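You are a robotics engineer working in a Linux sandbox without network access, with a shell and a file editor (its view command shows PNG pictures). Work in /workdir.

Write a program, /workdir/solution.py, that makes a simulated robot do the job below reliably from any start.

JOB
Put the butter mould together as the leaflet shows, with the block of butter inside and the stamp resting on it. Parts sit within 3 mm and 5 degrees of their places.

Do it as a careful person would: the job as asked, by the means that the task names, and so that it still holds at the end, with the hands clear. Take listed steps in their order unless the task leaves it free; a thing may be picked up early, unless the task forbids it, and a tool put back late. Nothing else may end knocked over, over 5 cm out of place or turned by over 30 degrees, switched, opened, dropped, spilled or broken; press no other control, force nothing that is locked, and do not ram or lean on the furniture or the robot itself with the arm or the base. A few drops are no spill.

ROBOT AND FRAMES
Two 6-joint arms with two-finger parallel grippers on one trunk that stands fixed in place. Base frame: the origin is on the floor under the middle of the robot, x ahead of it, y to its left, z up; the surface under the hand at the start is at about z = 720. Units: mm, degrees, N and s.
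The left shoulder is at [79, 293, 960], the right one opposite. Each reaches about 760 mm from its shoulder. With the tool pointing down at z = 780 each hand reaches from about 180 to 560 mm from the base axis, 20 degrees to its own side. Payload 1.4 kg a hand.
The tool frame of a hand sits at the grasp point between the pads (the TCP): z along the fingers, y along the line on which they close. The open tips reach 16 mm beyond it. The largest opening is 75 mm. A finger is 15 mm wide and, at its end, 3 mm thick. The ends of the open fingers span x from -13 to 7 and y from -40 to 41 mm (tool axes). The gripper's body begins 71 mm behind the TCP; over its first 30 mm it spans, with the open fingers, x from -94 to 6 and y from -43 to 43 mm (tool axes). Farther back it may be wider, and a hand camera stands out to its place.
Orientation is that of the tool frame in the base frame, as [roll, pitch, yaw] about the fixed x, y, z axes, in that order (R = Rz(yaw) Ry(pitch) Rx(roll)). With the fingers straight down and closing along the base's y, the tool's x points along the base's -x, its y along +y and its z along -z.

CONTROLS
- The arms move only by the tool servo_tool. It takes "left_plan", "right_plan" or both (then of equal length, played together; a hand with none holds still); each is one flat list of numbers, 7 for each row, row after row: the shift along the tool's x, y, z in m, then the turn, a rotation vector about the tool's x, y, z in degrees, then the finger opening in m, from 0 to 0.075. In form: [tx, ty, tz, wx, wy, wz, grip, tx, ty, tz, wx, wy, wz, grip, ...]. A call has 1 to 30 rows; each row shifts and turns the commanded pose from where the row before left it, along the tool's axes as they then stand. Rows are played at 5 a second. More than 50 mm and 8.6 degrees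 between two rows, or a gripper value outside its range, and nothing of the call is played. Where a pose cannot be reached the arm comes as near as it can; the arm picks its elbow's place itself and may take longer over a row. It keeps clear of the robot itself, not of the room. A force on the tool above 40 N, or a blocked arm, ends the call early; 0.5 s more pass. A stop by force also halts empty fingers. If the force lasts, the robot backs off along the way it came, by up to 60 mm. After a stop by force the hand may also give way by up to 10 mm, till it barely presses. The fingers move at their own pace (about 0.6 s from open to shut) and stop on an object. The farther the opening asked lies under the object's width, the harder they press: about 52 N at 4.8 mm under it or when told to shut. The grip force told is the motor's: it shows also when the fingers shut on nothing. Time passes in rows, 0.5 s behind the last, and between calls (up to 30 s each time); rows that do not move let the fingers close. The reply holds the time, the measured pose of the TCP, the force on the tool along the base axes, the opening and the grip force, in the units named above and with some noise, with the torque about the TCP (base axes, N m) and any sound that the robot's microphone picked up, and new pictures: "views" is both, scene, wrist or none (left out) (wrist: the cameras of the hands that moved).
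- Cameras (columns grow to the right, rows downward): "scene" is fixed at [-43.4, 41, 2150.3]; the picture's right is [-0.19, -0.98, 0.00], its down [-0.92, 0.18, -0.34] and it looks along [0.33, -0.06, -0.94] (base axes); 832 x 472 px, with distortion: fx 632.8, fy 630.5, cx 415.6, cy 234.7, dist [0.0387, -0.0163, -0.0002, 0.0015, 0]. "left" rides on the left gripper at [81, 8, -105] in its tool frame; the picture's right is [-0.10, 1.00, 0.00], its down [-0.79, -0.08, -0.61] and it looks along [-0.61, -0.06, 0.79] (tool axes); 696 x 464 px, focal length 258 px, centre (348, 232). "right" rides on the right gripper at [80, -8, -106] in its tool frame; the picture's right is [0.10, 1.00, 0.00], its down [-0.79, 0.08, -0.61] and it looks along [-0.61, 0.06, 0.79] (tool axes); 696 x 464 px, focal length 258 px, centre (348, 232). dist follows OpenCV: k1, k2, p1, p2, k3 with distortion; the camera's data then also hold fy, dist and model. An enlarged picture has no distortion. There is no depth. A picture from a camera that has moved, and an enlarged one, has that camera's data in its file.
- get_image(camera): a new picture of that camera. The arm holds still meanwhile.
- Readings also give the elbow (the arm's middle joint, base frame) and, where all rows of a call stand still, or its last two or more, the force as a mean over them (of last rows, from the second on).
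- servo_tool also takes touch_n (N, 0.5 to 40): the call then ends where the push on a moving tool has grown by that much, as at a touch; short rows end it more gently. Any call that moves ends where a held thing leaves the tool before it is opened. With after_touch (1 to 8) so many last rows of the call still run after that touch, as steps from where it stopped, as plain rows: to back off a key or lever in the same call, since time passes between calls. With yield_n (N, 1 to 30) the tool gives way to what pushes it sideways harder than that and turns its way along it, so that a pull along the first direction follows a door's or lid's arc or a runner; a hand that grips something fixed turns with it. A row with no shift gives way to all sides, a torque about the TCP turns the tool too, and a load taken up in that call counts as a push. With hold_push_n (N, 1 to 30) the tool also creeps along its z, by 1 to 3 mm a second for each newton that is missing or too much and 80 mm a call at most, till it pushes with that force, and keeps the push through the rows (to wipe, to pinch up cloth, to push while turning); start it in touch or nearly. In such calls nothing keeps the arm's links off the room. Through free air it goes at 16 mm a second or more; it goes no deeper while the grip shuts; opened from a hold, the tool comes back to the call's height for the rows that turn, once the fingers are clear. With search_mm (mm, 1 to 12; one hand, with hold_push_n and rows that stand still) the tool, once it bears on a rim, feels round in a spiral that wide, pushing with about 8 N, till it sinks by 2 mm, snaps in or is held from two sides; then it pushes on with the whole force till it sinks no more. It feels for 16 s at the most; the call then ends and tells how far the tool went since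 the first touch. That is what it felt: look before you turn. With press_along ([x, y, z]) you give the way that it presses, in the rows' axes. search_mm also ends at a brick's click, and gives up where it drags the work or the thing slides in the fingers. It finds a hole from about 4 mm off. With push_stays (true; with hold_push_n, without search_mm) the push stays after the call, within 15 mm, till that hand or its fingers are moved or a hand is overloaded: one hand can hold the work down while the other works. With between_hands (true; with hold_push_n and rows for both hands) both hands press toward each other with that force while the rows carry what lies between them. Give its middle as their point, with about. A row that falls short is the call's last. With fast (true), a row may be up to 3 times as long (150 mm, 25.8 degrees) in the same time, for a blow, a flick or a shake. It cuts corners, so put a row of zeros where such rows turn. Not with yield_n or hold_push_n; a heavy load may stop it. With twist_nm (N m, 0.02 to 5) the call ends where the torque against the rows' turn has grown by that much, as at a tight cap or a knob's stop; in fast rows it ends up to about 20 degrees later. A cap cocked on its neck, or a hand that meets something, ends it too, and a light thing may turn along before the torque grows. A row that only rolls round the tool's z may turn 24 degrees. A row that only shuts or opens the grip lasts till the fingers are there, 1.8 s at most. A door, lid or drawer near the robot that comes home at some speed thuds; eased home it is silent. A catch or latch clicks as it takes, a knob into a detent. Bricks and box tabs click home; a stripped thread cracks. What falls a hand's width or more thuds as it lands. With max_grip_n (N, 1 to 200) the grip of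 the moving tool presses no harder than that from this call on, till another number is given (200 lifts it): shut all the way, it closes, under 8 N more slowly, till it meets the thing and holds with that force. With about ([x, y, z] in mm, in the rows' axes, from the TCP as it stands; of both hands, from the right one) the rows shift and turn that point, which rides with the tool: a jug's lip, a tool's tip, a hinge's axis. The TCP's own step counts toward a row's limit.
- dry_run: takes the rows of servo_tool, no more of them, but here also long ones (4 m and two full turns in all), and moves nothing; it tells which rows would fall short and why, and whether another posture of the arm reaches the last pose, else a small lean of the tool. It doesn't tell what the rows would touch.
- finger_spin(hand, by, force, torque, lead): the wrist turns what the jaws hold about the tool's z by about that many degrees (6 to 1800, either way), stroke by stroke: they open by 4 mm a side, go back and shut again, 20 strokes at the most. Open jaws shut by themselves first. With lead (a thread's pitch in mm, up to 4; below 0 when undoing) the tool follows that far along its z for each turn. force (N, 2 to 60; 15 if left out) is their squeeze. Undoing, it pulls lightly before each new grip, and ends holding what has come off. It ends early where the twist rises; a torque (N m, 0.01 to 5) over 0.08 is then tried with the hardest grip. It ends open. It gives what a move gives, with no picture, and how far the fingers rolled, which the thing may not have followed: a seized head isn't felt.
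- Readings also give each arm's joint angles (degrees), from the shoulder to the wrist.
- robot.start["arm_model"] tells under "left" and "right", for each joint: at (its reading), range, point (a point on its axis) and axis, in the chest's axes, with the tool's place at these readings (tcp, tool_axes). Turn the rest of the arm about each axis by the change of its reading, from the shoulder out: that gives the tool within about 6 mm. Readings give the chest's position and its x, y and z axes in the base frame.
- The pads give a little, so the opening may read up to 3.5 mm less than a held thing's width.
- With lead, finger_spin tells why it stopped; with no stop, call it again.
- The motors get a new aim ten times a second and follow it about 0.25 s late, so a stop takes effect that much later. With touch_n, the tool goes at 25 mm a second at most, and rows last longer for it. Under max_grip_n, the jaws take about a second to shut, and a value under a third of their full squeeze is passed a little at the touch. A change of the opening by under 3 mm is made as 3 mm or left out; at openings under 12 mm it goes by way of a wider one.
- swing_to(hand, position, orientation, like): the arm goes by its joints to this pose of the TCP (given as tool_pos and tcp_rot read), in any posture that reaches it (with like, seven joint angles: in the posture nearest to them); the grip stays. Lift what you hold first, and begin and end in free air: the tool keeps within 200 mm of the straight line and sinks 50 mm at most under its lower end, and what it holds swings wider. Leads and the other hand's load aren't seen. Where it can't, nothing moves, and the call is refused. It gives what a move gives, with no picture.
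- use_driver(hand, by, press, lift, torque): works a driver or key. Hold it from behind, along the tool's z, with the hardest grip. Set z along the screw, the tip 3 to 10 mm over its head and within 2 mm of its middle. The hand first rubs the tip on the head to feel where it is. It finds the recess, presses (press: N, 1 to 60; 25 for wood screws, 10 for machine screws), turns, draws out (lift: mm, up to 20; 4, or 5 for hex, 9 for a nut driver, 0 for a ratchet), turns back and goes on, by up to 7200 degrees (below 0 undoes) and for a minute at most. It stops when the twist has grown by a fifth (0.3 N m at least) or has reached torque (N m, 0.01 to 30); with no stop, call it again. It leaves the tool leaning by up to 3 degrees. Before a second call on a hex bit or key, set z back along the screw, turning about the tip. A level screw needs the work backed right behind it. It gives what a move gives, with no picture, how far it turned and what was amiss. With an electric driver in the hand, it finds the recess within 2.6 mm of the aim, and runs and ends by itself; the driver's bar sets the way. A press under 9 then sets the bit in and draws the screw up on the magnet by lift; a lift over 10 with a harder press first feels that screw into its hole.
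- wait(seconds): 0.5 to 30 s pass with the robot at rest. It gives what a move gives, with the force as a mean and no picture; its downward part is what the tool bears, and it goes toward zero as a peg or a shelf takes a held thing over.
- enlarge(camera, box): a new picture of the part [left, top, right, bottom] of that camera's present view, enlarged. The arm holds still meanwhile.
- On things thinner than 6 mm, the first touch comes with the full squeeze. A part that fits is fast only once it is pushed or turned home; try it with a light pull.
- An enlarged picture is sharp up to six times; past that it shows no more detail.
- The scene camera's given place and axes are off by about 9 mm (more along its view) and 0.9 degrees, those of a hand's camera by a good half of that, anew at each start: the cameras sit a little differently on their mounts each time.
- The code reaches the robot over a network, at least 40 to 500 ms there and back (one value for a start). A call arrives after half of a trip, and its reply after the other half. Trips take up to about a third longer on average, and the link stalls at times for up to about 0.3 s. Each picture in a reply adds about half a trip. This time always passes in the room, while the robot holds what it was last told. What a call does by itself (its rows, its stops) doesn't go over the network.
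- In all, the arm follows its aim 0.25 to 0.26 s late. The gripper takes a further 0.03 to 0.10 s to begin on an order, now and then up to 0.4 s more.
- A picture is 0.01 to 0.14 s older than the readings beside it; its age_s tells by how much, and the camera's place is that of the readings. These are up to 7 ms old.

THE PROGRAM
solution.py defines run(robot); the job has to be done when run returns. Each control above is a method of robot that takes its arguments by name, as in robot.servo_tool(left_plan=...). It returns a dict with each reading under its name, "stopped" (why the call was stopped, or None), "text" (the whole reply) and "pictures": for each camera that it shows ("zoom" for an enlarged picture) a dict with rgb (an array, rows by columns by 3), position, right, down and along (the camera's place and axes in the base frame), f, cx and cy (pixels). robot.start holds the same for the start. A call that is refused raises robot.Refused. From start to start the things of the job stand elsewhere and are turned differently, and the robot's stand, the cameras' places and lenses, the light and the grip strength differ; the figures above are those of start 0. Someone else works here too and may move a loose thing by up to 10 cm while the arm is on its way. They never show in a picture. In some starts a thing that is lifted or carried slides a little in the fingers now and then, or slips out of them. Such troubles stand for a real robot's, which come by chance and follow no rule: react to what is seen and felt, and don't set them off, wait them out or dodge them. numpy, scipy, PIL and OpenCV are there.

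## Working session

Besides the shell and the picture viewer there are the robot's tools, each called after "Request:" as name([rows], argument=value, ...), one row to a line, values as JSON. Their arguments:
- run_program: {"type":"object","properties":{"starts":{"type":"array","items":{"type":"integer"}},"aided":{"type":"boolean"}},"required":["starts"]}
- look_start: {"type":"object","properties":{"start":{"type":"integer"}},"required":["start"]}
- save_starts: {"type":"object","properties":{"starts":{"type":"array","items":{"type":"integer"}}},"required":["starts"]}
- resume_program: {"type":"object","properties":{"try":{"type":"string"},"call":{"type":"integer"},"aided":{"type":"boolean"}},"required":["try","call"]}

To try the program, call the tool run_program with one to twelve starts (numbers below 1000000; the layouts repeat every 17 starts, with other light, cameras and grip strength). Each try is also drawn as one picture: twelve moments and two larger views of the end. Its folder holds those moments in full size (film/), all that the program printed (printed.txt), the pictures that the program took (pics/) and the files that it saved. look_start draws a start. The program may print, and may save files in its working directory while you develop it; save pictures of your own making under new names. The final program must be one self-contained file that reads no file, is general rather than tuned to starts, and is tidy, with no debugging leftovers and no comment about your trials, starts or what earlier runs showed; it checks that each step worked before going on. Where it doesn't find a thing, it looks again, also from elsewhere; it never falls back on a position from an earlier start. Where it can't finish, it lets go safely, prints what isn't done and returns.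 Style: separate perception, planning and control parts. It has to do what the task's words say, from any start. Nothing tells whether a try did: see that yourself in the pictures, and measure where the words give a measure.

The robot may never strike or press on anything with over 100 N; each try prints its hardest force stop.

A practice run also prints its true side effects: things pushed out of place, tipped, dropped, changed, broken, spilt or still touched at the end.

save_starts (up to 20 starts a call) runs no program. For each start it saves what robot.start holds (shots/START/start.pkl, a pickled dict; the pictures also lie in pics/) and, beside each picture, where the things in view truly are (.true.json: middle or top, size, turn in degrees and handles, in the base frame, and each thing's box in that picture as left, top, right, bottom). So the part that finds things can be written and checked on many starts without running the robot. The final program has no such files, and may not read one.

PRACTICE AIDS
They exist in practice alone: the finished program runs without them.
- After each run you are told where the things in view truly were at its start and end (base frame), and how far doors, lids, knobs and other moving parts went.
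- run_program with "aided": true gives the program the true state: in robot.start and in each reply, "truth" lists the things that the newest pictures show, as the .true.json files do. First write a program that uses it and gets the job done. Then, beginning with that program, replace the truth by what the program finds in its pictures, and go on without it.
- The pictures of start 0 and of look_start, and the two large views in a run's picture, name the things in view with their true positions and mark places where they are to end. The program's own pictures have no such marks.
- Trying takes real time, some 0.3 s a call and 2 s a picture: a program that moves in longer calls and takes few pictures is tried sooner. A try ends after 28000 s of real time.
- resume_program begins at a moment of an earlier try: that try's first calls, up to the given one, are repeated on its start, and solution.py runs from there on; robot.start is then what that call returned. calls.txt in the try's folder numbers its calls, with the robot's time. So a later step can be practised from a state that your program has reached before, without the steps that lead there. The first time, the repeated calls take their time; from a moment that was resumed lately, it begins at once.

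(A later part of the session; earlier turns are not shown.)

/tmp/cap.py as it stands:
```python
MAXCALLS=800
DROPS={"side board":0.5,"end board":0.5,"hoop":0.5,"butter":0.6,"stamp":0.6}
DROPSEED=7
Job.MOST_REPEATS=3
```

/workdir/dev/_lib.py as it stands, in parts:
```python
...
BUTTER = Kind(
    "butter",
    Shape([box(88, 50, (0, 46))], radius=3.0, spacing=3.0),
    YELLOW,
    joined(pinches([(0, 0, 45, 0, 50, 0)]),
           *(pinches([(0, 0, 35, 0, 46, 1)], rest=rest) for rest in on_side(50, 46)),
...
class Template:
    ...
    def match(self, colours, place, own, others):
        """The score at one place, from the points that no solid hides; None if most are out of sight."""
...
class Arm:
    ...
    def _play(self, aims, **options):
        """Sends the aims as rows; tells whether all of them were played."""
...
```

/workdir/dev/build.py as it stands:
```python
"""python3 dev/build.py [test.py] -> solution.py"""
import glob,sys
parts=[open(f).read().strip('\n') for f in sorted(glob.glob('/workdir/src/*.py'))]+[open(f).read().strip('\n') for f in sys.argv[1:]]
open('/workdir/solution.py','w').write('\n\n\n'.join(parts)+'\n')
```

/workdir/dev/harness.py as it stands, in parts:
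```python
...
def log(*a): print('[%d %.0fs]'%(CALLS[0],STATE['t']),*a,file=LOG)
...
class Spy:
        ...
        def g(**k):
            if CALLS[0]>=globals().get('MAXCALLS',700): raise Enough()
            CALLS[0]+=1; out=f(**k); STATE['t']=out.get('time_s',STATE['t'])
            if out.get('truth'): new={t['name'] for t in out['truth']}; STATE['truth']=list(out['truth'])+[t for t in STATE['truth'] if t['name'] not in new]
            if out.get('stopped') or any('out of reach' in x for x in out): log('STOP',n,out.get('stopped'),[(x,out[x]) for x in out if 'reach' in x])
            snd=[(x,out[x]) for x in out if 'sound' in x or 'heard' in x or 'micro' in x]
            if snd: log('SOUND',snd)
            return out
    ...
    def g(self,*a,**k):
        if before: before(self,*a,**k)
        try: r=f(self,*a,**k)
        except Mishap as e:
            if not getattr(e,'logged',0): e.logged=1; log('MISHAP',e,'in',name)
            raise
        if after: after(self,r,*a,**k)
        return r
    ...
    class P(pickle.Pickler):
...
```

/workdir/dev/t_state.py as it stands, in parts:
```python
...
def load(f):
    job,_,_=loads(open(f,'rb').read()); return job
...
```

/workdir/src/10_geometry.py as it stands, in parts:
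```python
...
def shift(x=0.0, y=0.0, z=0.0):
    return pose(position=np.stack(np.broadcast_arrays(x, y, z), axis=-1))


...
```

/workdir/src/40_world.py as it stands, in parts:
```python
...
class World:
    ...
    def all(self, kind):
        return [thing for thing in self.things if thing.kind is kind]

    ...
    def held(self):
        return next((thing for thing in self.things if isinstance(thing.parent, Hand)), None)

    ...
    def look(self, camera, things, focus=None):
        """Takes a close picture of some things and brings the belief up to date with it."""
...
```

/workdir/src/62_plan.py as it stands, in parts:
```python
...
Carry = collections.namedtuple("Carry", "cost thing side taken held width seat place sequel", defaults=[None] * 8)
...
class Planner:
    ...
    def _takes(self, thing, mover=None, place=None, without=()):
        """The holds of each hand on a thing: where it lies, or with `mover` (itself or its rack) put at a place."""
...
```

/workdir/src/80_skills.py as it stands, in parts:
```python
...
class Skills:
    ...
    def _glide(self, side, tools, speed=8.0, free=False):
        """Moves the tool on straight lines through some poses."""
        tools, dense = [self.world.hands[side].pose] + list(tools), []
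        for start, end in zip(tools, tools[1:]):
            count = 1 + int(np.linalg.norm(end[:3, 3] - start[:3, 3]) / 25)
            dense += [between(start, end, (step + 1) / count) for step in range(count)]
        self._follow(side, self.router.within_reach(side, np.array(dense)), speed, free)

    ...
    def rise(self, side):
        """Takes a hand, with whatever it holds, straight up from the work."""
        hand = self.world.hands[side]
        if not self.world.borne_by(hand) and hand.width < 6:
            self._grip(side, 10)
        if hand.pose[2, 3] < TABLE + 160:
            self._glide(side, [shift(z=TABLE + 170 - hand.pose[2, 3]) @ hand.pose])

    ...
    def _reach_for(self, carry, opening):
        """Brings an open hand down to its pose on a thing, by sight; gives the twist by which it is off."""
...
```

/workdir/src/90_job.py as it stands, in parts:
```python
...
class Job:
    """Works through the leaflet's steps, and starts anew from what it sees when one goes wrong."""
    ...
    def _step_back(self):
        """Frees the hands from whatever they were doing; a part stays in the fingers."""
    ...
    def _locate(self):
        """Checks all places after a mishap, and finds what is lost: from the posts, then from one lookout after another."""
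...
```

```bash
cd /workdir; cat dev/t_grip.py; for f in $(grep -l "max_grip\|limit\|^N \| N " runs/0[0-3]*/printed.txt | head -8); do echo == $f; head -c 1200 $f; done; wc -c runs/0[0-3]*/printed.txt | sort -n | tail -12
```

```text
class Stop(BaseException): pass
def run(robot):
    job=Job(Spy(robot)); job._step_back(); job._locate(); w,P,S=job.world,job.planner,job.skills
    b=w.all(BUTTER)[0]; takes=P._takes(b)
    side=min(takes,key=lambda s:takes[s].cost.min()); h=takes[side]; i=h.cost.argmin()
    c=Carry(0,b,side,h.taken[i],h.held[i],h.width[i]); arm=S.arms[side]
    def rows(op,f=None,n=1):
        arm.opening=op; arm._play([arm.aim]*n,**({'max_grip_n':f} if f else {}))
        return '%.1f/%.1f'%(arm.width,arm.reply[side+'_grasp_force'])
    g=Skills._grip
    def grip(s,side,opening,force=200.):
        if opening>0: return rows(opening,200)
        home=w.hands[side].pose; o=[]
        def seq(ops):
            arm.read(arm.robot.servo_tool(**{side+'_plan':[x for op in ops for x in (0,0,0,0,0,0,op/1e3)]})); arm.opening=ops[-1]
            return '%.1f/%.1f'%(arm.width,arm.reply[side+'_grasp_force'])
        for k in range(16):
            top=seq((75,68,73,75))[:4]
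            if k%2: S._glide(side,[home@shift(y=(4,-4)[k//2%2])@turn('x',(0,6,-6)[k%3])@turn('z',(0,5,0,-5,0)[k%5])],6)
            o.append(top+'>'+seq((48.45,)*3))
        print(*o)
        seq((75,68,73,75)); S._glide(side,[home],6); print(seq((49.45,)*3))
        S._glide(side,[shift(z=30)@w.hands[side].pose],6); print('lifted',rows(arm.opening))
        S._glide(side,[shift(x=60,z=60)@w.hands[side].pose,w.hands[side].pose],30); print('moved',rows(arm.opening))
        raise Stop()
    Skills._grip=grip
    try: S.take(c)
    except (Stop,Mishap) as e: print(e)
== runs/022_start10/printed.txt
Trouble: the left arm was stopped: stopped in row 9 (left hand): the held thing left the tool; the commanded pose is now the measured one
Trouble: the butter left the fingers
Trouble: the fingers did not close on the stamp
Trouble: the right arm was stopped: stopped in row 7 (right hand): the force on the tool passed its limit at 42 N (the readings are from after the stop); the commanded pose is now the measured one
Trouble: the stamp is not where it was
Trouble: the base is nowhere to be seen
Trouble: the base is nowhere to be seen
Trouble: the base is nowhere to be seen
Trouble: the base is nowhere to be seen
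ENOUGH
== runs/027_start0/printed.txt
plain 53 49.6:-0.1/+0.4 49.2:-0.1/-0.2 48.8:-0.1/+0.2 48.4:-0.1/-0.5 48.0:-0.1/-0.1 47.6:-0.1/+0.3 47.2:-0.1/+0.0 46.8:-0.1/+0.4 48.4:-0.1/-0.5 48.4:-0.1/-0.5
plain 57 49.6:-0.1/+0.4 49.2:-0.1/-0.2 48.8:-0.1/+0.2 48.4:-0.1/-0.5 48.0:-0.1/-0.1 47.6:-0.1/+0.3 47.2:-0.1/+0.0 46.8:-0.1/+0.4 48.4:-0.1/-0.5 48.4:-0.1/-0.5
plain 75 49.6:-0.1/+0.4 49.2:-0.1/-0.2 48.8:-0.1/+0.2 48.4:-0.1/-0.5 48.0:-0.1/-0.1 47.6:-0.1/+0.3 47.2:-0.1/+0.0 46.8:-0.1/+0.4 48.4:-0.1/-0.5 48.4:-0.1/-0.5
moving 53 49.6:-0.1/+0.4 49.2:-0.1/-0.2 48.8:-0.1/+0.2 48.4:-0.1/-0.5 48.0:-0.1/-0.1 47.6:-0.1/+0.3 47.2:-0.1/+0.0 46.8:-0.1/+0.4 48.4:-0.1/-0.5 48.4:-0.1/-0.5
moving 57 49.6:-0.1/+0.4 49.2:-0.1/-0.2 48.8:-0.1/+0.2 48.4:-0.1/-0.5 48.0:-0.1/-0.1 47.6:-0.1/+0.3 47.2:-0.1/+0.0 46.8:-0.1/+0.4 48.4:-0.1/-0.5 48.4:-0.1/-0.5
moving 75 49.6:-0.1/+0.4 49.2:-0.1/-0.2 48.8:-0.1/+0.2 48.4:-0.1/-0.5 48.0:-0.1/-0.1 47.6:-0.1/+0.3 47.2:-0.1/+0.0 46.8:-0.1/+0.4 48.4:-0.1/-0.5 48.4:-0.1/-0.5
small [(59.5, 60.1), (59, 60.1), (58.5, 60.1), (58, 56.9), (57.5, 56.9), (57, 56.9), (56.5, 56.9), (56, 56.9), (55, 54.0), (54, 54.0), (53, 54.0), (52, 51.1), (50, 51.1), (48, 47.9), (46, 45.0), (44, 45.0)]
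limit 3 49.6:-0.1/-1.7 49.2:-0.1/-1.== runs/027_start11/printed.txt
plain 53 49.6:-0.2/+0.6 49.2:-0.2/-0.2 48.8:-0.2/+0.2 48.4:-0.2/-0.5 48.0:-0.2/-0.1 47.6:-0.2/+0.3 47.2:-0.2/-0.1 46.8:-0.2/+0.3 48.4:-0.2/-0.5 48.4:-0.2/-0.5
plain 57 49.6:+0.0/+0.6 49.2:+0.0/-0.2 48.8:+0.0/+0.2 48.4:+0.0/-0.5 48.0:+0.0/-0.1 47.6:+0.0/+0.3 47.2:+0.0/-0.1 46.8:+0.0/+0.3 48.4:+0.0/-0.5 48.4:+0.0/-0.5
plain 75 49.6:-0.1/+0.6 49.2:-0.1/-0.2 48.8:-0.1/+0.2 48.4:-0.1/-0.5 48.0:-0.1/-0.1 47.6:-0.1/+0.3 47.2:-0.1/-0.1 46.8:-0.1/+0.3 48.4:-0.1/-0.5 48.4:-0.1/-0.5
moving 53 49.6:-0.2/+0.6 49.2:-0.2/-0.2 48.8:-0.2/+0.2 48.4:-0.2/-0.5 48.0:-0.2/-0.1 47.6:-0.2/+0.3 47.2:-0.2/-0.1 46.8:-0.2/+0.3 48.4:-0.2/-0.5 48.4:-0.2/-0.5
moving 57 49.6:+0.0/+0.6 49.2:+0.0/-0.2 48.8:+0.0/+0.2 48.4:+0.0/-0.5 48.0:+0.0/-0.1 47.6:+0.0/+0.3 47.2:+0.0/-0.1 46.8:+0.0/+0.3 48.4:+0.0/-0.5 48.4:+0.0/-0.5
moving 75 49.6:-0.1/+0.6 49.2:-0.1/-0.2 48.8:-0.1/+0.2 48.4:-0.1/-0.5 48.0:-0.1/-0.1 47.6:-0.1/+0.3 47.2:-0.1/-0.1 46.8:-0.1/+0.3 48.4:-0.1/-0.5 48.4:-0.1/-0.5
small [(59.5, 60.0), (59, 60.0), (58.5, 60.0), (58, 57.0), (57.5, 57.0), (57, 57.0), (56.5, 57.0), (56, 57.0), (55, 54.0), (54, 54.0), (53, 54.0), (52, 50.9), (50, 50.9), (48, 47.9), (46, 44.8), (44, 44.8)]
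limit 3 49.6:+0.0/-1.3 49.2:+0.4/-0. 1387 runs/024_start0/printed.txt
 1387 runs/024_start10/printed.txt
 1387 runs/024_start11/printed.txt
 1550 runs/027_start0/printed.txt
 1550 runs/027_start11/printed.txt
 2309 runs/005_start5/printed.txt
 3239 runs/003_start6/printed.txt
 3397 runs/010_start27/printed.txt
 6874 runs/008_start12/printed.txt
11408 runs/004_start5/printed.txt
16243 runs/011_start5/printed.txt
80551 total
```

```bash
cd /workdir; ls -d runs/02[4-9]* runs/03[0-1]*| tr '\n' ' '; for f in runs/024_start0 runs/025_start0 runs/026_start0 runs/028_start0 runs/029_start0; do echo; echo == $f; head -c 1400 $f/printed.txt; done; echo; grep -n -B8 "taken, width 47" runs/039_start104/log.txt | cut -c1-120 | tail -4
```

```text
runs/024_start0 runs/024_start10 runs/024_start11 runs/025_start10 runs/025_start11 runs/025_start4 runs/025_start5 runs/026_start0 runs/026_start10 runs/026_start11 runs/026_start5 runs/027_start0 runs/027_start11 runs/028_start0 runs/028_start10 runs/028_start11 runs/028_start5 runs/029_start0 runs/029_start10 runs/029_start11 runs/029_start4 runs/029_start5 runs/030_start0 runs/030_start11 runs/030_start17 runs/030_start34 runs/031_start0 runs/031_start11 runs/031_start17 
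== runs/024_start0
 op 58.0 n1  -> w 58.0 f 0.1 dt 1.5
 op 54.0 n1  -> w 54.0 f 0.1 dt 1.4
 op 51.0 n1 6 -> w 51.1 f 0.0 dt 1.0
 op 51.0 n1  -> w 51.1 f 0.0 dt 0.9
 op 55.0 n1  -> w 55.1 f 0.0 dt 1.4
 op 50.0 n1 6 -> w 51.1 f 0.1 dt 1.2
 op 50.0 n1  -> w 51.1 f 0.0 dt 0.9
 op 55.0 n1  -> w 55.1 f 0.1 dt 1.5
 op 49.5 n1 6 -> w 51.1 f 0.2 dt 0.9
 op 49.5 n1  -> w 51.1 f 0.1 dt 0.9
 op 55.0 n1  -> w 55.1 f 0.1 dt 1.5
 op 49.0 n1 6 -> w 48.2 f 0.1 dt 1.3
 op 49.0 n1  -> w 48.6 f 0.1 dt 1.0
 op 55.0 n1  -> w 54.4 f 0.0 dt 0.9
 op 48.5 n1 6 -> w 47.5 f 0.1 dt 1.5
 op 48.5 n1  -> w 47.5 f 0.1 dt 0.9
 op 55.0 n1  -> w 54.4 f 0.1 dt 1.0
 op 49.0 n1 6 -> w 48.6 f 0.1 dt 1.1
 op 49.0 n1  -> w 48.6 f 0.0 dt 1.0
 op 55.0 n1  -> w 54.4 f 0.0 dt 1.1
 op 49.5 n1 6 -> w 50.4 f 0.1 dt 1.1
 op 49.5 n1  -> w 50.4 f 0.1 dt 1.0
 op 55.0 n1  -> w 54.4 f 0.0 dt 1.1
 op 50.0 n1 6 -> w 51.5 f 0.1 dt 1.1
 op 50.0 n1  -> w 51.5 f 0.0 dt 1.0
 op 55.0 n1  -> w 54.4 f 0.1 dt 1.4
shut
 op 0.0 n1 2 -> w 45.4 f 4.2 dt 1.5
 op 0.0 n1  -> w 45.4 f 4.4 dt 1.0
 op 0.0 n1 2 -> w 45.4 f 4.5 dt 0.9
 op 54.0 n1 200 -> w 54.4 f 0.0 dt 1.2
 op 0.0 n1 3 -> w 45.4 f 4.5 dt 1.5
 op 0.0 n1  -> w 45.4 f 4.4 dt 0.9
 op 0.0 n1 3 -> w 45.4 f 4.6 dt 1.0
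 op 54.0 n1 200 -> w 54.4 f 0.0 dt 1.1
 op 0.0 n1 5 -> w 45.4 f 4.6 dt 1.6
 op 0.0 n1  -> w 45.4 f 4.3 dt 0.9
 op 0.0 n1 5 -> w 45.0 f 4.6 dt 0.9
 op 54.0 n1 200 -> w 54.0 f 0.0 dt 1.1

== runs/025_start0

== runs/026_start0
['68.0/0.1', '61.9/0.1', '56.9/0.1', '52.9/0.0']
['49.2>49.3/1.4', '48.8>47.5/5.1', '48.4>47.5/6.1', '48.0>47.2/6.4', '47.6>47.2/7.6', '48.0>47.2/6.9', '48.4>48.6/2.9', '48.8>48.2/0.0', '48.4>48.2/0.0', '48.4>48.2/0.0']
['48.4>47.9/0.1', '48.4>47.9/0.0']
lifted 47.9/0.1
moved 47.9/0.0

== runs/028_start0
56.9>49.0:48.6/0.1 56.5>49.0:48.6/0.1 56.5>49.0:48.6/0.0 56.5>49.0:48.6/0.1 56.5>48.0:47.5/0.1 56.5>48.0:47.5/0.0 56.5>48.0:47.5/0.1 56.5>48.0:47.5/0.0 56.5>48.0:47.5/0.1 56.5>48.0:47.5/0.0 56.5>48.0:47.5/0.1 56.5>48.0:47.5/0.1 56.5>48.0:47.5/0.0 56.5>48.0:47.5/0.1
74.5>48.0:47.5/0.1 74.5>48.0:47.5/0.0 74.5>48.0:47.5/0.1 74.5>48.0:47.5/0.0 74.5>48.0:47.5/0.0 74.5>48.0:47.5/0.1

== runs/029_start0
74.9>48.15:47.5/5.0 69.5>47.75:47.5/5.0 61.6>47.85:47.5/5.2 74.5>47.75:47.2/8.1 70.2>47.45:48.2/4.4 61.9>48.15:47.9/0.0 74.9>48.15:47.9/0.0 69.8>48.05:47.9/0.5 61.9>48.15:47.9/0.1 74.9>48.15:47.9/0.2 69.8>48.05:47.9/0.3 61.9>48.15:47.9/0.0 74.9>48.15:47.9/0.1 69.8>48.05:47.9/0.1 61.9>48.15:47.9/0.0 74.9>48.15:47.9/0.1

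245-[338 722s]    look 121 r Bu=0.77 
246-[343 732s]    look 122 r Bu=0.72 
247-[346 736s]    look 123 r Bu=0.83 
248:[346 736s]  taken, width 47.6 N 5.6 in hand [ 1.3  0.1  1.9  0.1 -0.5 -0. ]head: cannot open 'runs/025_start0/printed.txt' for reading: No such file or directory
```

```bash
cd /workdir; for f in runs/030_* runs/031_* runs/032_* runs/033_*; do echo == $f; head -c 700 $f/printed.txt; done; echo; tail -c 600 runs/027_start0/printed.txt; cat > /tmp/m2.py <<'EOF'
import pickle,sys,glob,re,numpy as np
for d in sorted(glob.glob('runs/039_*')+glob.glob('runs/044_*')):
    M=pickle.load(open(d+'/moves.pkl','rb'))
    for l in open(d+'/log.txt'):
        m=re.match(r'\[(\d+) .*taken, width (4[4-9]\.\d) N (\S+)',l)
        if m:
            c=int(m[1]); ms=[x for x in M if c-40<x.get('call',0)<=c]; side=ms[-1]['side']
            print(d[5:],side,m[2],m[3],[(x['call']-c,x['width']) for x in ms if x['side']==side][-9:])
EOF
python3 /tmp/m2.py
```

```text
== runs/030_start0
74.9>47.9:50.0/0.1(2.5s) 70.2>47.2:46.8/8.1(2.1s) 74.9>47.9:47.5/5.8(2.2s) 74.5>47.5:47.2/7.5(2.2s) 70.2>47.2:47.2/8.0(2.5s) 74.9>47.9:48.6/2.9(2.3s) 74.5>47.5:47.2/7.3(2.1s) 69.8>47.8:47.2/7.4(1.1s) 74.9>47.9:47.2/7.0(2.1s) 74.9>47.9:47.5/6.2(2.1s) 70.6>47.6:47.2/7.0(2.2s) 74.9>47.9:47.5/5.6(2.2s) 74.9>47.9:47.5/5.2(2.0s) 69.5>47.5:47.2/8.0(2.1s)
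lifted 47.2/7.4
moved 47.2/8.0
== runs/030_start11
74.9>47.9:48.6/2.6(2.2s) 70.7>47.7:48.3/3.6(1.9s) 74.9>47.9:48.6/3.3(1.9s) 74.9>47.9:48.6/2.9(2.0s) 69.5>47.5:48.3/4.2(1.9s) 74.9>47.9:48.6/2.1(1.9s) 74.9>47.9:48.6/2.9(1.9s) 69.5>47.5:48.3/3.7(1.9s) 74.9>47.9:50.2/0.1(2.1s) 74.9>47.9:50.2/0.7(2.1s) 69.9>47.9:50.2/0.1(2.1s) 74.9>47.9:48.6/3.2(1.9s) 74.5>47.5:48.3/3.9(1.9s) 70.3>47.3:47.9/4.3(1.9s)
lifted 47.9/4.1
moved 47.9/4.5
== runs/030_start17
74.9>47.9:47.9/6.1(2.4s) 69.5>47.5:47.5/5.9(2.1s) 74.5>47.5:47.5/5.4(2.1s) 74.5>47.5:47.1/7.3(2.1s) 70.3>47.3:47.1/7.9(2.1s) 74.9>47.9:47.1/6.5(2.1s) 74.9>47.9:47.5/5.1(2.1s) 69.5>47.5:47.1/8.1(2.1s) 74.9>47.9:47.9/6.0(2.0s) 74.9>47.9:47.5/6.1(1.8s) 70.7>47.7:47.5/5.3(2.0s) 74.5>47.5:48.3/3.8(1.8s) 74.9>47.9:48.6/2.4(1.8s) 69.5>47.5:47.1/8.5(2.0s)
lifted 47.1/8.2
moved 47.1/8.5
== runs/030_start34
75.0>48.0:48.5/1.8(2.3s) 69.5>47.5:48.3/3.0(1.9s) 75.0>48.0:48.5/2.9(1.9s) 74.5>47.5:48.3/3.9(1.9s) 70.4>47.4:48.1/4.2(2.0s) 75.0>48.0:48.5/2.6(2.0s) 74.5>47.5:48.3/3.5(1.9s) 70.2>47.2:48.1/4.8(1.9s) 75.0>48.0:48.5/3.0(2.0s) 74.5>47.5:48.3/3.7(2.0s) 70.2>47.2:48.1/4.7(1.9s) 75.0>48.0:48.5/2.3(2.0s) 74.5>47.5:48.3/4.0(1.9s) 70.4>47.4:48.1/3.7(1.9s)
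lifted 48.1/4.1
moved 48.1/3.7
== runs/031_start0
48.8 0.3 74.9>49.20:49.3/1.1 74.9>49.20:49.3/1.4 58.3>48.60:48.6/2.2 57.6>48.90:49.0/1.8 54.0>49.30:49.3/2.2 54.4>48.70:48.6/2.2
48.8 0 74.9>48.90:49.0/1.9 74.9>48.90:48.6/0.0 57.6>48.60:48.6/0.0 57.6>48.60:48.6/0.1 53.6>48.60:48.6/0.0 53.6>48.60:48.6/0.0
48.8 -0.3 74.5>48.20:48.6/0.0 74.5>48.20:48.6/0.0 57.6>48.30:48.6/0.0 57.6>48.30:48.6/0.0 53.6>48.30:48.6/0.1 53.6>48.30:48.6/0.0
47.8 0.4 74.5>47.90:47.5/0.0 74.5>47.90:47.5/0.1 57.6>48.00:47.5/0.1 57.6>48.00:47.5/0.0 53.6>48.00:47.5/0.0 53.6>48.00:47.5/0.0
47.8 0.25 74.5>47.75:47.5/0.1 74.5>47.75:47.5/0.1 57.6>47.85:47.5/0.0 57.6>47.85:47.5/0.1 53.6>47.85:47.5/0.0 53.6>47.85:47.5/0.1
47.8 -0.3 74.5>47.20:47.5/0.2 74.5>47.20:47.5/0.1 57.6>== runs/031_start11
48.8 0.3 74.9>49.20:49.0/1.6 74.9>49.20:49.0/1.4 58.1>49.40:49.4/0.8 58.5>48.80:48.6/1.9 54.0>49.30:47.9/5.0 54.0>49.30:47.9/4.6
48.8 0 74.9>48.90:49.0/1.2 74.9>48.90:48.6/0.2 57.8>48.80:48.6/0.0 57.8>48.80:48.6/0.2 53.6>48.60:48.6/0.0 53.6>48.60:48.6/0.1
48.8 -0.3 74.9>48.60:48.6/0.1 74.9>48.60:48.6/0.1 57.8>48.50:48.6/0.1 57.8>48.50:48.6/0.1 53.6>48.30:48.6/0.1 53.6>48.30:48.6/0.0
47.8 0.4 74.9>48.30:48.6/0.0 74.9>48.30:48.6/0.0 57.8>48.20:48.6/0.1 57.8>48.20:48.6/0.0 53.6>48.00:47.9/0.0 53.6>48.00:47.9/0.1
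47.8 0.25 74.9>48.15:47.9/0.2 74.9>48.15:47.9/0.1 57.8>48.05:47.9/0.0 57.8>48.05:47.9/0.0 53.6>47.85:47.9/0.0 53.6>47.85:47.9/0.1
47.8 -0.3 74.9>47.60:47.9/0.0 74.9>47.60:47.9/0.0 57.8>== runs/031_start17
48.8 0.3 74.9>49.20:49.4/1.4 74.9>49.20:49.4/1.5 58.1>49.40:49.4/1.6 57.4>48.70:49.0/2.1 54.0>49.30:49.0/1.6 54.3>48.60:48.6/2.7
48.8 0 74.9>48.90:49.0/2.0 74.9>48.90:49.4/0.0 58.5>48.50:48.3/0.1 58.5>48.50:48.3/0.1 54.3>48.30:48.3/0.0 54.3>48.30:48.3/0.1
48.8 -0.3 74.9>48.60:49.0/0.0 74.9>48.60:49.0/0.0 58.1>48.80:49.0/0.1 58.1>48.80:49.0/0.0 54.0>48.70:49.0/0.1 54.0>48.70:49.0/0.0
47.8 0.4 74.9>48.30:47.9/0.0 74.9>48.30:47.9/0.0 58.1>48.50:49.0/0.0 58.1>48.50:49.0/0.1 54.0>48.40:47.9/0.0 54.0>48.40:47.9/0.0
47.8 0.25 74.9>48.15:47.9/0.0 74.9>48.15:47.9/0.1 58.1>48.35:47.9/0.0 58.1>48.35:47.9/0.0 54.0>48.25:47.9/0.0 54.0>48.25:47.9/0.0
47.8 -0.3 74.9>47.60:47.9/0.0 74.9>47.60:47.9/0.0 58.1>== runs/032_start0
73.1>48.6/2.9 72.4>47.5/12.1 72.7>47.9/10.9 73.1>47.2/11.3 73.1>48.6/3.8 73.1>49.0/5.5 73.1>48.2/8.4 73.1>47.9/8.2 73.1>49.0/4.8 73.1>47.9/5.0 72.7>47.5/6.2 74.9>49.3/5.9 73.1>47.9/12.3 73.1>47.9/11.8 72.7>47.9/9.7 73.1>49.0/4.0
49.3/1.9
lifted 49.0/0.2
moved 49.0/0.1

== runs/032_start11
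73.0>48.6/2.6 73.0>49.0/6.5 73.0>49.0/6.4 73.0>49.4/8.0 73.0>49.0/7.2 74.9>49.0/5.7 73.0>49.0/5.9 73.0>48.6/4.3 74.9>48.6/6.2 73.0>48.6/3.5 72.6>47.9/6.1 73.0>49.4/9.1 72.6>49.8/5.6 72.6>50.2/9.3 73.0>49.8/8.9 72.6>47.9/5.4
47.9/4.6
lifted 47.9/4.9
moved 47.9/4.8

== runs/032_start17
73.3>48.6/2.0 72.6>48.6/8.2 72.6>48.3/0.0 73.0>48.3/1.2 73.0>48.3/1.1 73.0>47.9/0.2 73.0>47.9/0.1 73.0>47.9/0.1 73.0>47.9/0.0 73.0>47.9/0.3 73.0>47.9/0.1 73.3>48.3/0.3 73.0>48.3/0.2 73.0>48.3/0.5 73.0>48.3/0.2 74.9>48.6/0.4
49.0/0.1
lifted 49.0/0.1
moved 49.0/0.0

== runs/032_start19
the butter is not where it was
== runs/032_start21
73.0>48.6/2.7 72.6>49.5/5.9 72.6>49.5/5.1 72.6>47.5/7.9 72.6>47.5/7.0 72.6>48.0/8.6 73.0>48.8/4.7 72.8>47.7/5.7 72.8>47.7/5.8 72.8>47.5/5.4 72.6>47.5/6.4 72.8>48.8/7.3 72.8>48.4/0.0 73.0>48.2/0.8 73.0>48.2/0.6 73.0>48.0/0.1
49.1/0.1
lifted 49.1/0.0
moved 49.1/0.1

== runs/032_start26
73.1>48.5/2.8 72.7>49.1/3.2 73.1>48.7/3.7 74.8>49.8/5.5 72.9>48.7/7.9 72.7>48.7/0.1 72.7>48.5/0.1 72.7>48.7/0.2 72.7>48.7/0.1 72.7>48.7/0.0 72.7>48.7/0.3 72.9>48.7/0.0 72.9>48.7/0.1 72.9>49.4/0.0 73.1>48.1/0.0 73.1>48.1/0.2
48.9/0.0
lifted 48.9/0.0
moved 48.9/0.1

== runs/033_start0
start +0.00
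38.9 +0.00 shut 0.0 +0.00
39.2 +0.00 shut 0.0 +0.00
one call +0.00
via 5 -0.00
== runs/033_start11
start +0.00
39.1 +0.00 shut 0.0 +0.00
41.0 +0.00 shut 0.0 +0.00
one call +0.00
via 5 +0.00
== runs/033_start26
start +0.00
40.9 +0.00 shut 0.0 +0.00
39.1 +0.00 shut 0.0 +0.00
one call -0.25
via 5 +0.00

1/-0.5
small [(59.5, 60.1), (59, 60.1), (58.5, 60.1), (58, 56.9), (57.5, 56.9), (57, 56.9), (56.5, 56.9), (56, 56.9), (55, 54.0), (54, 54.0), (53, 54.0), (52, 51.1), (50, 51.1), (48, 47.9), (46, 45.0), (44, 45.0)]
limit 3 49.6:-0.1/-1.7 49.2:-0.1/-1.3 48.8:-0.1/-1.6 48.4:-0.1/-1.2 48.0:+0.2/-0.8 47.6:+0.2/-0.4 48.4:+0.2/-1.2 48.4:+0.2/-1.2
limit 10 49.6:+0.2/+1.5 49.2:+0.2/-0.2 48.8:-0.1/+1.2 48.4:-0.1/-0.5 48.0:-0.1/+0.2 47.6:+0.2/+1.4 48.4:+0.2/+0.6 48.4:-0.1/-0.2
limit 30 49.6:+0.2/+2.6 49.2:+0.2/+0.1 48.8:+0.2/+0.2 48.4:-0.1/-0.2 48.0:+0.2/+0.2 47.6:+0.2/-0.1 48.4:-0.5/-0.2 48.4:+0.2/-0.2
039_start103 right 47.8 4.8 [(-13, 74.9), (-11, 74.9), (-9, 74.9), (-8, 74.9), (-7, 74.9), (-6, 74.9), (-5, 74.9), (-4, 74.9), (-1, 47.8)]
039_start104 right 47.6 5.6 [(-21, 11.2), (-16, 22.3), (-11, 74.9), (-9, 74.9), (-7, 74.9), (-6, 74.9), (-5, 74.9), (-4, 74.9), (-1, 47.6)]
039_start105 right 47.5 6.0 [(-25, 11.1), (-24, 11.1), (-20, 11.1), (-15, 22.3), (-9, 74.8), (-7, 74.8), (-5, 74.8), (-4, 74.8), (-1, 47.2)]
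039_start106 right 47.6 6.6 [(-12, 74.9), (-11, 74.9), (-10, 74.9), (-9, 74.9), (-8, 74.9), (-6, 74.9), (-5, 74.9), (-4, 74.9), (-1, 47.3)]
039_start107 left 47.5 5.8 [(-13, 74.6), (-11, 74.6), (-10, 74.6), (-9, 74.6), (-8, 74.6), (-6, 74.6), (-5, 74.6), (-4, 74.6), (-1, 47.2)]
039_start108 right 48.6 3.2 [(-25, 10.8), (-22, 11.2), (-19, 11.2), (-14, 22.0), (-9, 74.9), (-7, 74.9), (-5, 74.9), (-4, 74.9), (-1, 48.6)]
039_start109 right 47.5 5.8 [(-25, 11.0), (-22, 11.0), (-19, 11.0), (-14, 22.1), (-9, 74.8), (-7, 74.8), (-5, 74.8), (-4, 74.8), (-1, 47.5)]
039_start110 right 48.6 2.9 [(-25, 11.2), (-22, 11.2), (-19, 11.2), (-14, 22.1), (-9, 74.9), (-7, 74.9), (-5, 74.9), (-4, 74.9), (-1, 48.6)]
039_start111 right 47.6 5.1 [(-23, 10.8), (-22, 10.8), (-19, 10.8), (-14, 22.0), (-9, 74.9), (-7, 74.9), (-5, 74.9), (-4, 74.9), (-1, 47.6)]
039_start113 right 48.4 2.6 [(-23, 11.0), (-22, 11.0), (-19, 11.0), (-14, 22.0), (-9, 75.0), (-7, 75.0), (-5, 75.0), (-4, 75.0), (-1, 48.4)]
039_start114 right 48.5 2.7 [(-25, 11.1), (-22, 11.1), (-19, 11.1), (-14, 22.1), (-9, 75.0), (-7, 75.0), (-5, 75.0), (-4, 75.0), (-1, 48.5)]
039_start115 right 47.5 5.1 [(-23, 11.0), (-22, 11.0), (-19, 11.0), (-14, 22.0), (-9, 74.8), (-7, 74.8), (-5, 74.8), (-4, 74.8), (-1, 47.5)]
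044_start120 right 48.4 3.0 [(-12, 75.0), (-10, 75.0), (-9, 75.0), (-8, 75.0), (-7, 75.0), (-6, 75.0), (-5, 75.0), (-4, 75.0), (-1, 48.4)]
044_start121 right 47.6 5.1 [(-24, 11.2), (-23, 11.2), (-19, 11.2), (-14, 22.0), (-9, 74.5), (-7, 74.5), (-5, 74.5), (-4, 74.5), (-1, 47.6)]
044_start121 left 44.4 2.9 [(-15, 71.0), (-11, 71.0), (-9, 71.0), (-8, 71.0), (-7, 71.0), (-6, 71.0), (-5, 71.0), (-4, 71.0), (-1, 44.4)]
044_start121 right 48.6 2.6 [(-12, 74.9), (-8, 74.9), (-6, 74.9), (-5, 74.9), (-2, 48.6)]
044_start121 right 48.6 2.7 [(-24, 47.9), (-23, 47.9), (-13, 74.9), (-9, 74.9), (-7, 74.9), (-6, 74.9), (-5, 74.9), (-4, 74.9), (-1, 48.6)]
044_start122 right 47.5 5.9 [(-25, 11.1), (-24, 11.1), (-20, 11.1), (-15, 22.1), (-9, 74.8), (-7, 74.8), (-5, 74.8), (-4, 74.8), (-1, 47.5)]
044_start123 right 48.5 2.5 [(-25, 75.0), (-23, 75.0), (-19, 75.0), (-18, 75.0), (-9, 75.0), (-7, 75.0), (-5, 75.0), (-4, 75.0), (-1, 48.5)]
044_start123 left 47.6 5.2 [(-23, 12.0), (-22, 12.0), (-13, 74.8), (-9, 74.8), (-7, 74.8), (-6, 74.8), (-5, 74.8), (-4, 74.8), (-1, 47.6)]
044_start124 left 47.5 6.4 [(-13, 74.8), (-11, 74.8), (-10, 74.8), (-9, 74.8), (-8, 74.8), (-6, 74.8), (-5, 74.8), (-4, 74.8), (-1, 47.5)]
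044_start124 left 48.5 3.2 [(-29, 74.8), (-26, 47.5), (-22, 0.0), (-20, 10.1), (-11, 75.0), (-7, 75.0), (-5, 75.0), (-4, 75.0), (-1, 48.5)]
044_start124 left 48.5 3.2 [(-20, 48.5), (-17, 59.4), (-13, 75.0), (-9, 75.0), (-7, 75.0), (-6, 75.0), (-5, 75.0), (-4, 75.0), (-1, 48.5)]
044_start125 right 47.3 5.9 [(-13, 74.9), (-11, 74.9), (-9, 74.9), (-8, 74.9), (-7, 74.9), (-6, 74.9), (-5, 74.9), (-4, 74.9), (-1, 47.3)]
044_start125 right 47.6 5.6 [(-11, 74.9), (-10, 74.9), (-9, 74.9), (-8, 74.9), (-7, 74.9), (-6, 74.9), (-5, 74.9), (-4, 74.9), (-1, 47.6)]
044_start126 right 48.6 2.2 [(-26, 74.9), (-23, 48.6), (-22, 48.6), (-21, 47.9), (-11, 74.9), (-7, 74.9), (-5, 74.9), (-4, 74.9), (-1, 48.6)]
044_start126 right 48.6 2.7 [(-31, 48.6), (-28, 48.6), (-22, 48.6), (-21, 47.9), (-11, 74.9), (-7, 74.9), (-5, 74.9), (-4, 74.9), (-1, 48.6)]
044_start127 right 48.6 2.6 [(-25, 11.2), (-22, 11.2), (-19, 11.2), (-14, 22.1), (-9, 74.9), (-7, 74.9), (-5, 74.9), (-4, 74.9), (-1, 48.6)]
044_start128 right 47.6 6.0 [(-23, 11.1), (-22, 11.1), (-19, 11.1), (-14, 22.1), (-9, 74.8), (-7, 74.8), (-5, 74.8), (-4, 74.8), (-1, 47.6)]
044_start129 right 48.6 2.2 [(-21, 11.0), (-16, 22.0), (-11, 75.0), (-9, 75.0), (-7, 75.0), (-6, 75.0), (-5, 75.0), (-4, 75.0), (-1, 48.5)]
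044_start130 right 48.4 2.8 [(-11, 75.1), (-10, 75.1), (-9, 75.1), (-8, 75.1), (-7, 75.1), (-6, 75.1), (-5, 75.1), (-4, 75.1), (-1, 48.4)]
044_start131 right 47.6 5.9 [(-23, 11.2), (-22, 11.2), (-19, 11.2), (-14, 22.0), (-9, 74.9), (-7, 74.9), (-5, 74.9), (-4, 74.9), (-1, 47.6)]
044_start131 right 48.6 2.4 [(-27, 47.6), (-23, 0.0), (-21, 10.1), (-20, 10.1), (-11, 74.9), (-7, 74.9), (-5, 74.9), (-4, 74.9), (-1, 48.6)]
```

```bash
cd /workdir; ls runs/032_start0 | grep -v "ov_\|fit_\|state_" ; ls runs/023_start1 | grep -v "ov_\|fit_\|state_"; grep -h "taken, width 4" runs/02[1-3]_*/log.txt runs/01*/log.txt | cut -c1-60; ls /workdir; cat notes* NOTES* 2>/dev/null | head
```

```text
calls.txt
film
film.png
log.txt
pics
printed.txt
solution.py
calls.txt
film
film.png
find_043.pkl
log.txt
moves.pkl
pics
printed.txt
solution.py
[282 534s]  taken, width 47.2 in hand [1.3 0.1 0.7 0.1 0.4 0
[338 670s]  taken, width 46.2 in hand [ 0.7 -0.1  5.5 -0.2 -
[475 918s]  taken, width 48.0 in hand [-0.2  0.1  1.8  0.1  
[284 495s]  taken, width 47.2 in hand [ 0.5  0.   0.5  0.  -
[300 579s]  taken, width 45.6 in hand [ 2.  -0.1  2.7 -0.2 -
[383 726s]  taken, width 47.9 in hand [-0.4  0.   3.1  0.1  
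[315 620s]  taken, width 47.7 in hand [-1.2  0.   0.5 -0.   
[251 473s]  taken, width 48.6 in hand [ 1.1 -1.  -3.  -0.8 -
[447 860s]  taken, width 48.0 in hand [-0.   0.2  1.6  0.2  
[344 618s]  taken, width 47.8 in hand [ 0.8  0.  -0.8  0.  -
[369 661s]  taken, width 47.8 in hand [-1.  -0.   0.5 -0.   
[244 430s]  taken, width 46.2 in hand [-0.5  0.   2.3 -0.   
[260 501s]  taken, width 47.8 in hand [-1.3 -0.  -0.9 -0.   
[282 527s]  taken, width 47.2 in hand [-0.5  0.1 -0.3  0.1 -
[210 419s]  taken, width 48.0 in hand [ 0.6 -0.8 -4.9 -0.8 -
[273 553s]  taken, width 48.0 in hand [ 4.4 -0.3 -1.3 -0.1 -
[337 588s]  taken, width 47.8 in hand [-1.6  0.3 -0.8  0.2  
[362 643s]  taken, width 49.4 in hand [-6.9  4.3 -6.5  6.5  
[265 478s]  taken, width 46.2 in hand [-1.6 -0.3 -3.5 -0.2  
[376 714s]  taken, width 46.0 in hand [ 0.7 -0.1 -3.8 -0.   
dev
log.txt
old
pics
runs
shots
solution.py
src
src_old1
src_old2
src_old3
start0
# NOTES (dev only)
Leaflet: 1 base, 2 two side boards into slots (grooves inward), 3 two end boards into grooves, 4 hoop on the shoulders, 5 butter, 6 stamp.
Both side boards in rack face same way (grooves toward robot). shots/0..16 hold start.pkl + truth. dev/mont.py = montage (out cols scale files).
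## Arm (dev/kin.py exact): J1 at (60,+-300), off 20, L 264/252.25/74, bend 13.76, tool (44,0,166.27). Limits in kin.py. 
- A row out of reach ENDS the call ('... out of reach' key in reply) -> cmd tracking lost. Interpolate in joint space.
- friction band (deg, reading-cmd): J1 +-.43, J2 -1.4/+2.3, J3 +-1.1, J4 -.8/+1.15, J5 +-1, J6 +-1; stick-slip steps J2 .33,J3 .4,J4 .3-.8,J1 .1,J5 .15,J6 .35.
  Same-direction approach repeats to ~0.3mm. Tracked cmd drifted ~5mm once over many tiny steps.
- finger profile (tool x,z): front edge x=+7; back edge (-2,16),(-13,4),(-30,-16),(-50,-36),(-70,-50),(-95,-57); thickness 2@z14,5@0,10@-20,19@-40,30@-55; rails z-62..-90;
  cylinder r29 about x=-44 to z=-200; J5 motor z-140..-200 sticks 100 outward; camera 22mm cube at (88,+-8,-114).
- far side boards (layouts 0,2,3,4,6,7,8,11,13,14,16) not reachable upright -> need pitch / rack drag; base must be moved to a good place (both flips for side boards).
```

```bash
cd /workdir; cat > dev/t_grip3.py <<'EOF'
class Stop(BaseException): pass
def run(robot):
    job=Job(Spy(robot)); job._step_back(); job._locate(); w,P,S=job.world,job.planner,job.skills
    key=round(float(robot.start['pictures']['scene']['position'][0]),1); mode=KEYS[key]
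    b=w.all(BUTTER)[0]
    for _ in range(3):
        takes=P._takes(b)
        side=min(takes,key=lambda s:takes[s].cost.min()); h=takes[side]; i=h.cost.argmin()
        c=Carry(0,b,side,h.taken[i],h.held[i],h.width[i]); arm=S.arms[side]
        try: S._reach_for(c,75); break
        except Mishap as e: print(e); job._step_back(); job._locate()
    def rows(op,f=200,n=3):
        arm.opening=op; arm._play([arm.aim]*n,max_grip_n=f)
        return '%g@%g>%.1f/%.1f%s'%(op,f,arm.width,arm.squeeze,'!' if arm.reply['stopped'] else '')
    print('mode',mode,*[rows(*x) for x in MODES[mode]])
    home=w.hands[side].pose
    try:
        S._glide(side,[shift(z=30)@home],6); print('lifted',arm.width,arm.squeeze)
        S._glide(side,[home],6); print('down',arm.width,arm.squeeze)
    except Mishap as e: print(e)
    print(rows(75),rows(48.45),rows(75)); w.look(side,[b]); S.rise(side)
MODES={0:[(48.45,),(75,),(47.45,)],1:[(48.45,),(75,),(46.45,)],2:[(48.45,),(75,),(0,)],3:[(48.45,),(75,),(0,4.5,8)],
       4:[(48.45,),(0,4.5,8)],5:[(48.45,),(45,4.5,8)],6:[(48.45,),(75,)]*10+[(48.45,)],7:[(48.45,),(75,),(0,15,8)],8:[(51,),(0,4,8)]}
EOF
python3 - <<'EOF'
import pickle
K={}
for m,s in enumerate([1,2,3,4,5,6,7,8,9]):
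    K[round(float(pickle.load(open('/workdir/shots/%d/start.pkl'%s,'rb'))['pictures']['scene']['position'][0]),1)]=m
open('/tmp/cap.py','w').write('KEYS=%r\n'%K); print(K)
EOF
python3 dev/build.py dev/harness.py dev/t_grip3.py /tmp/cap.py
```

```text
{335.2: 0, 327.3: 1, 85.1: 2, 251.0: 3, 232.2: 4, 169.7: 5, 289.8: 6, 233.7: 7, 113.0: 8}
```

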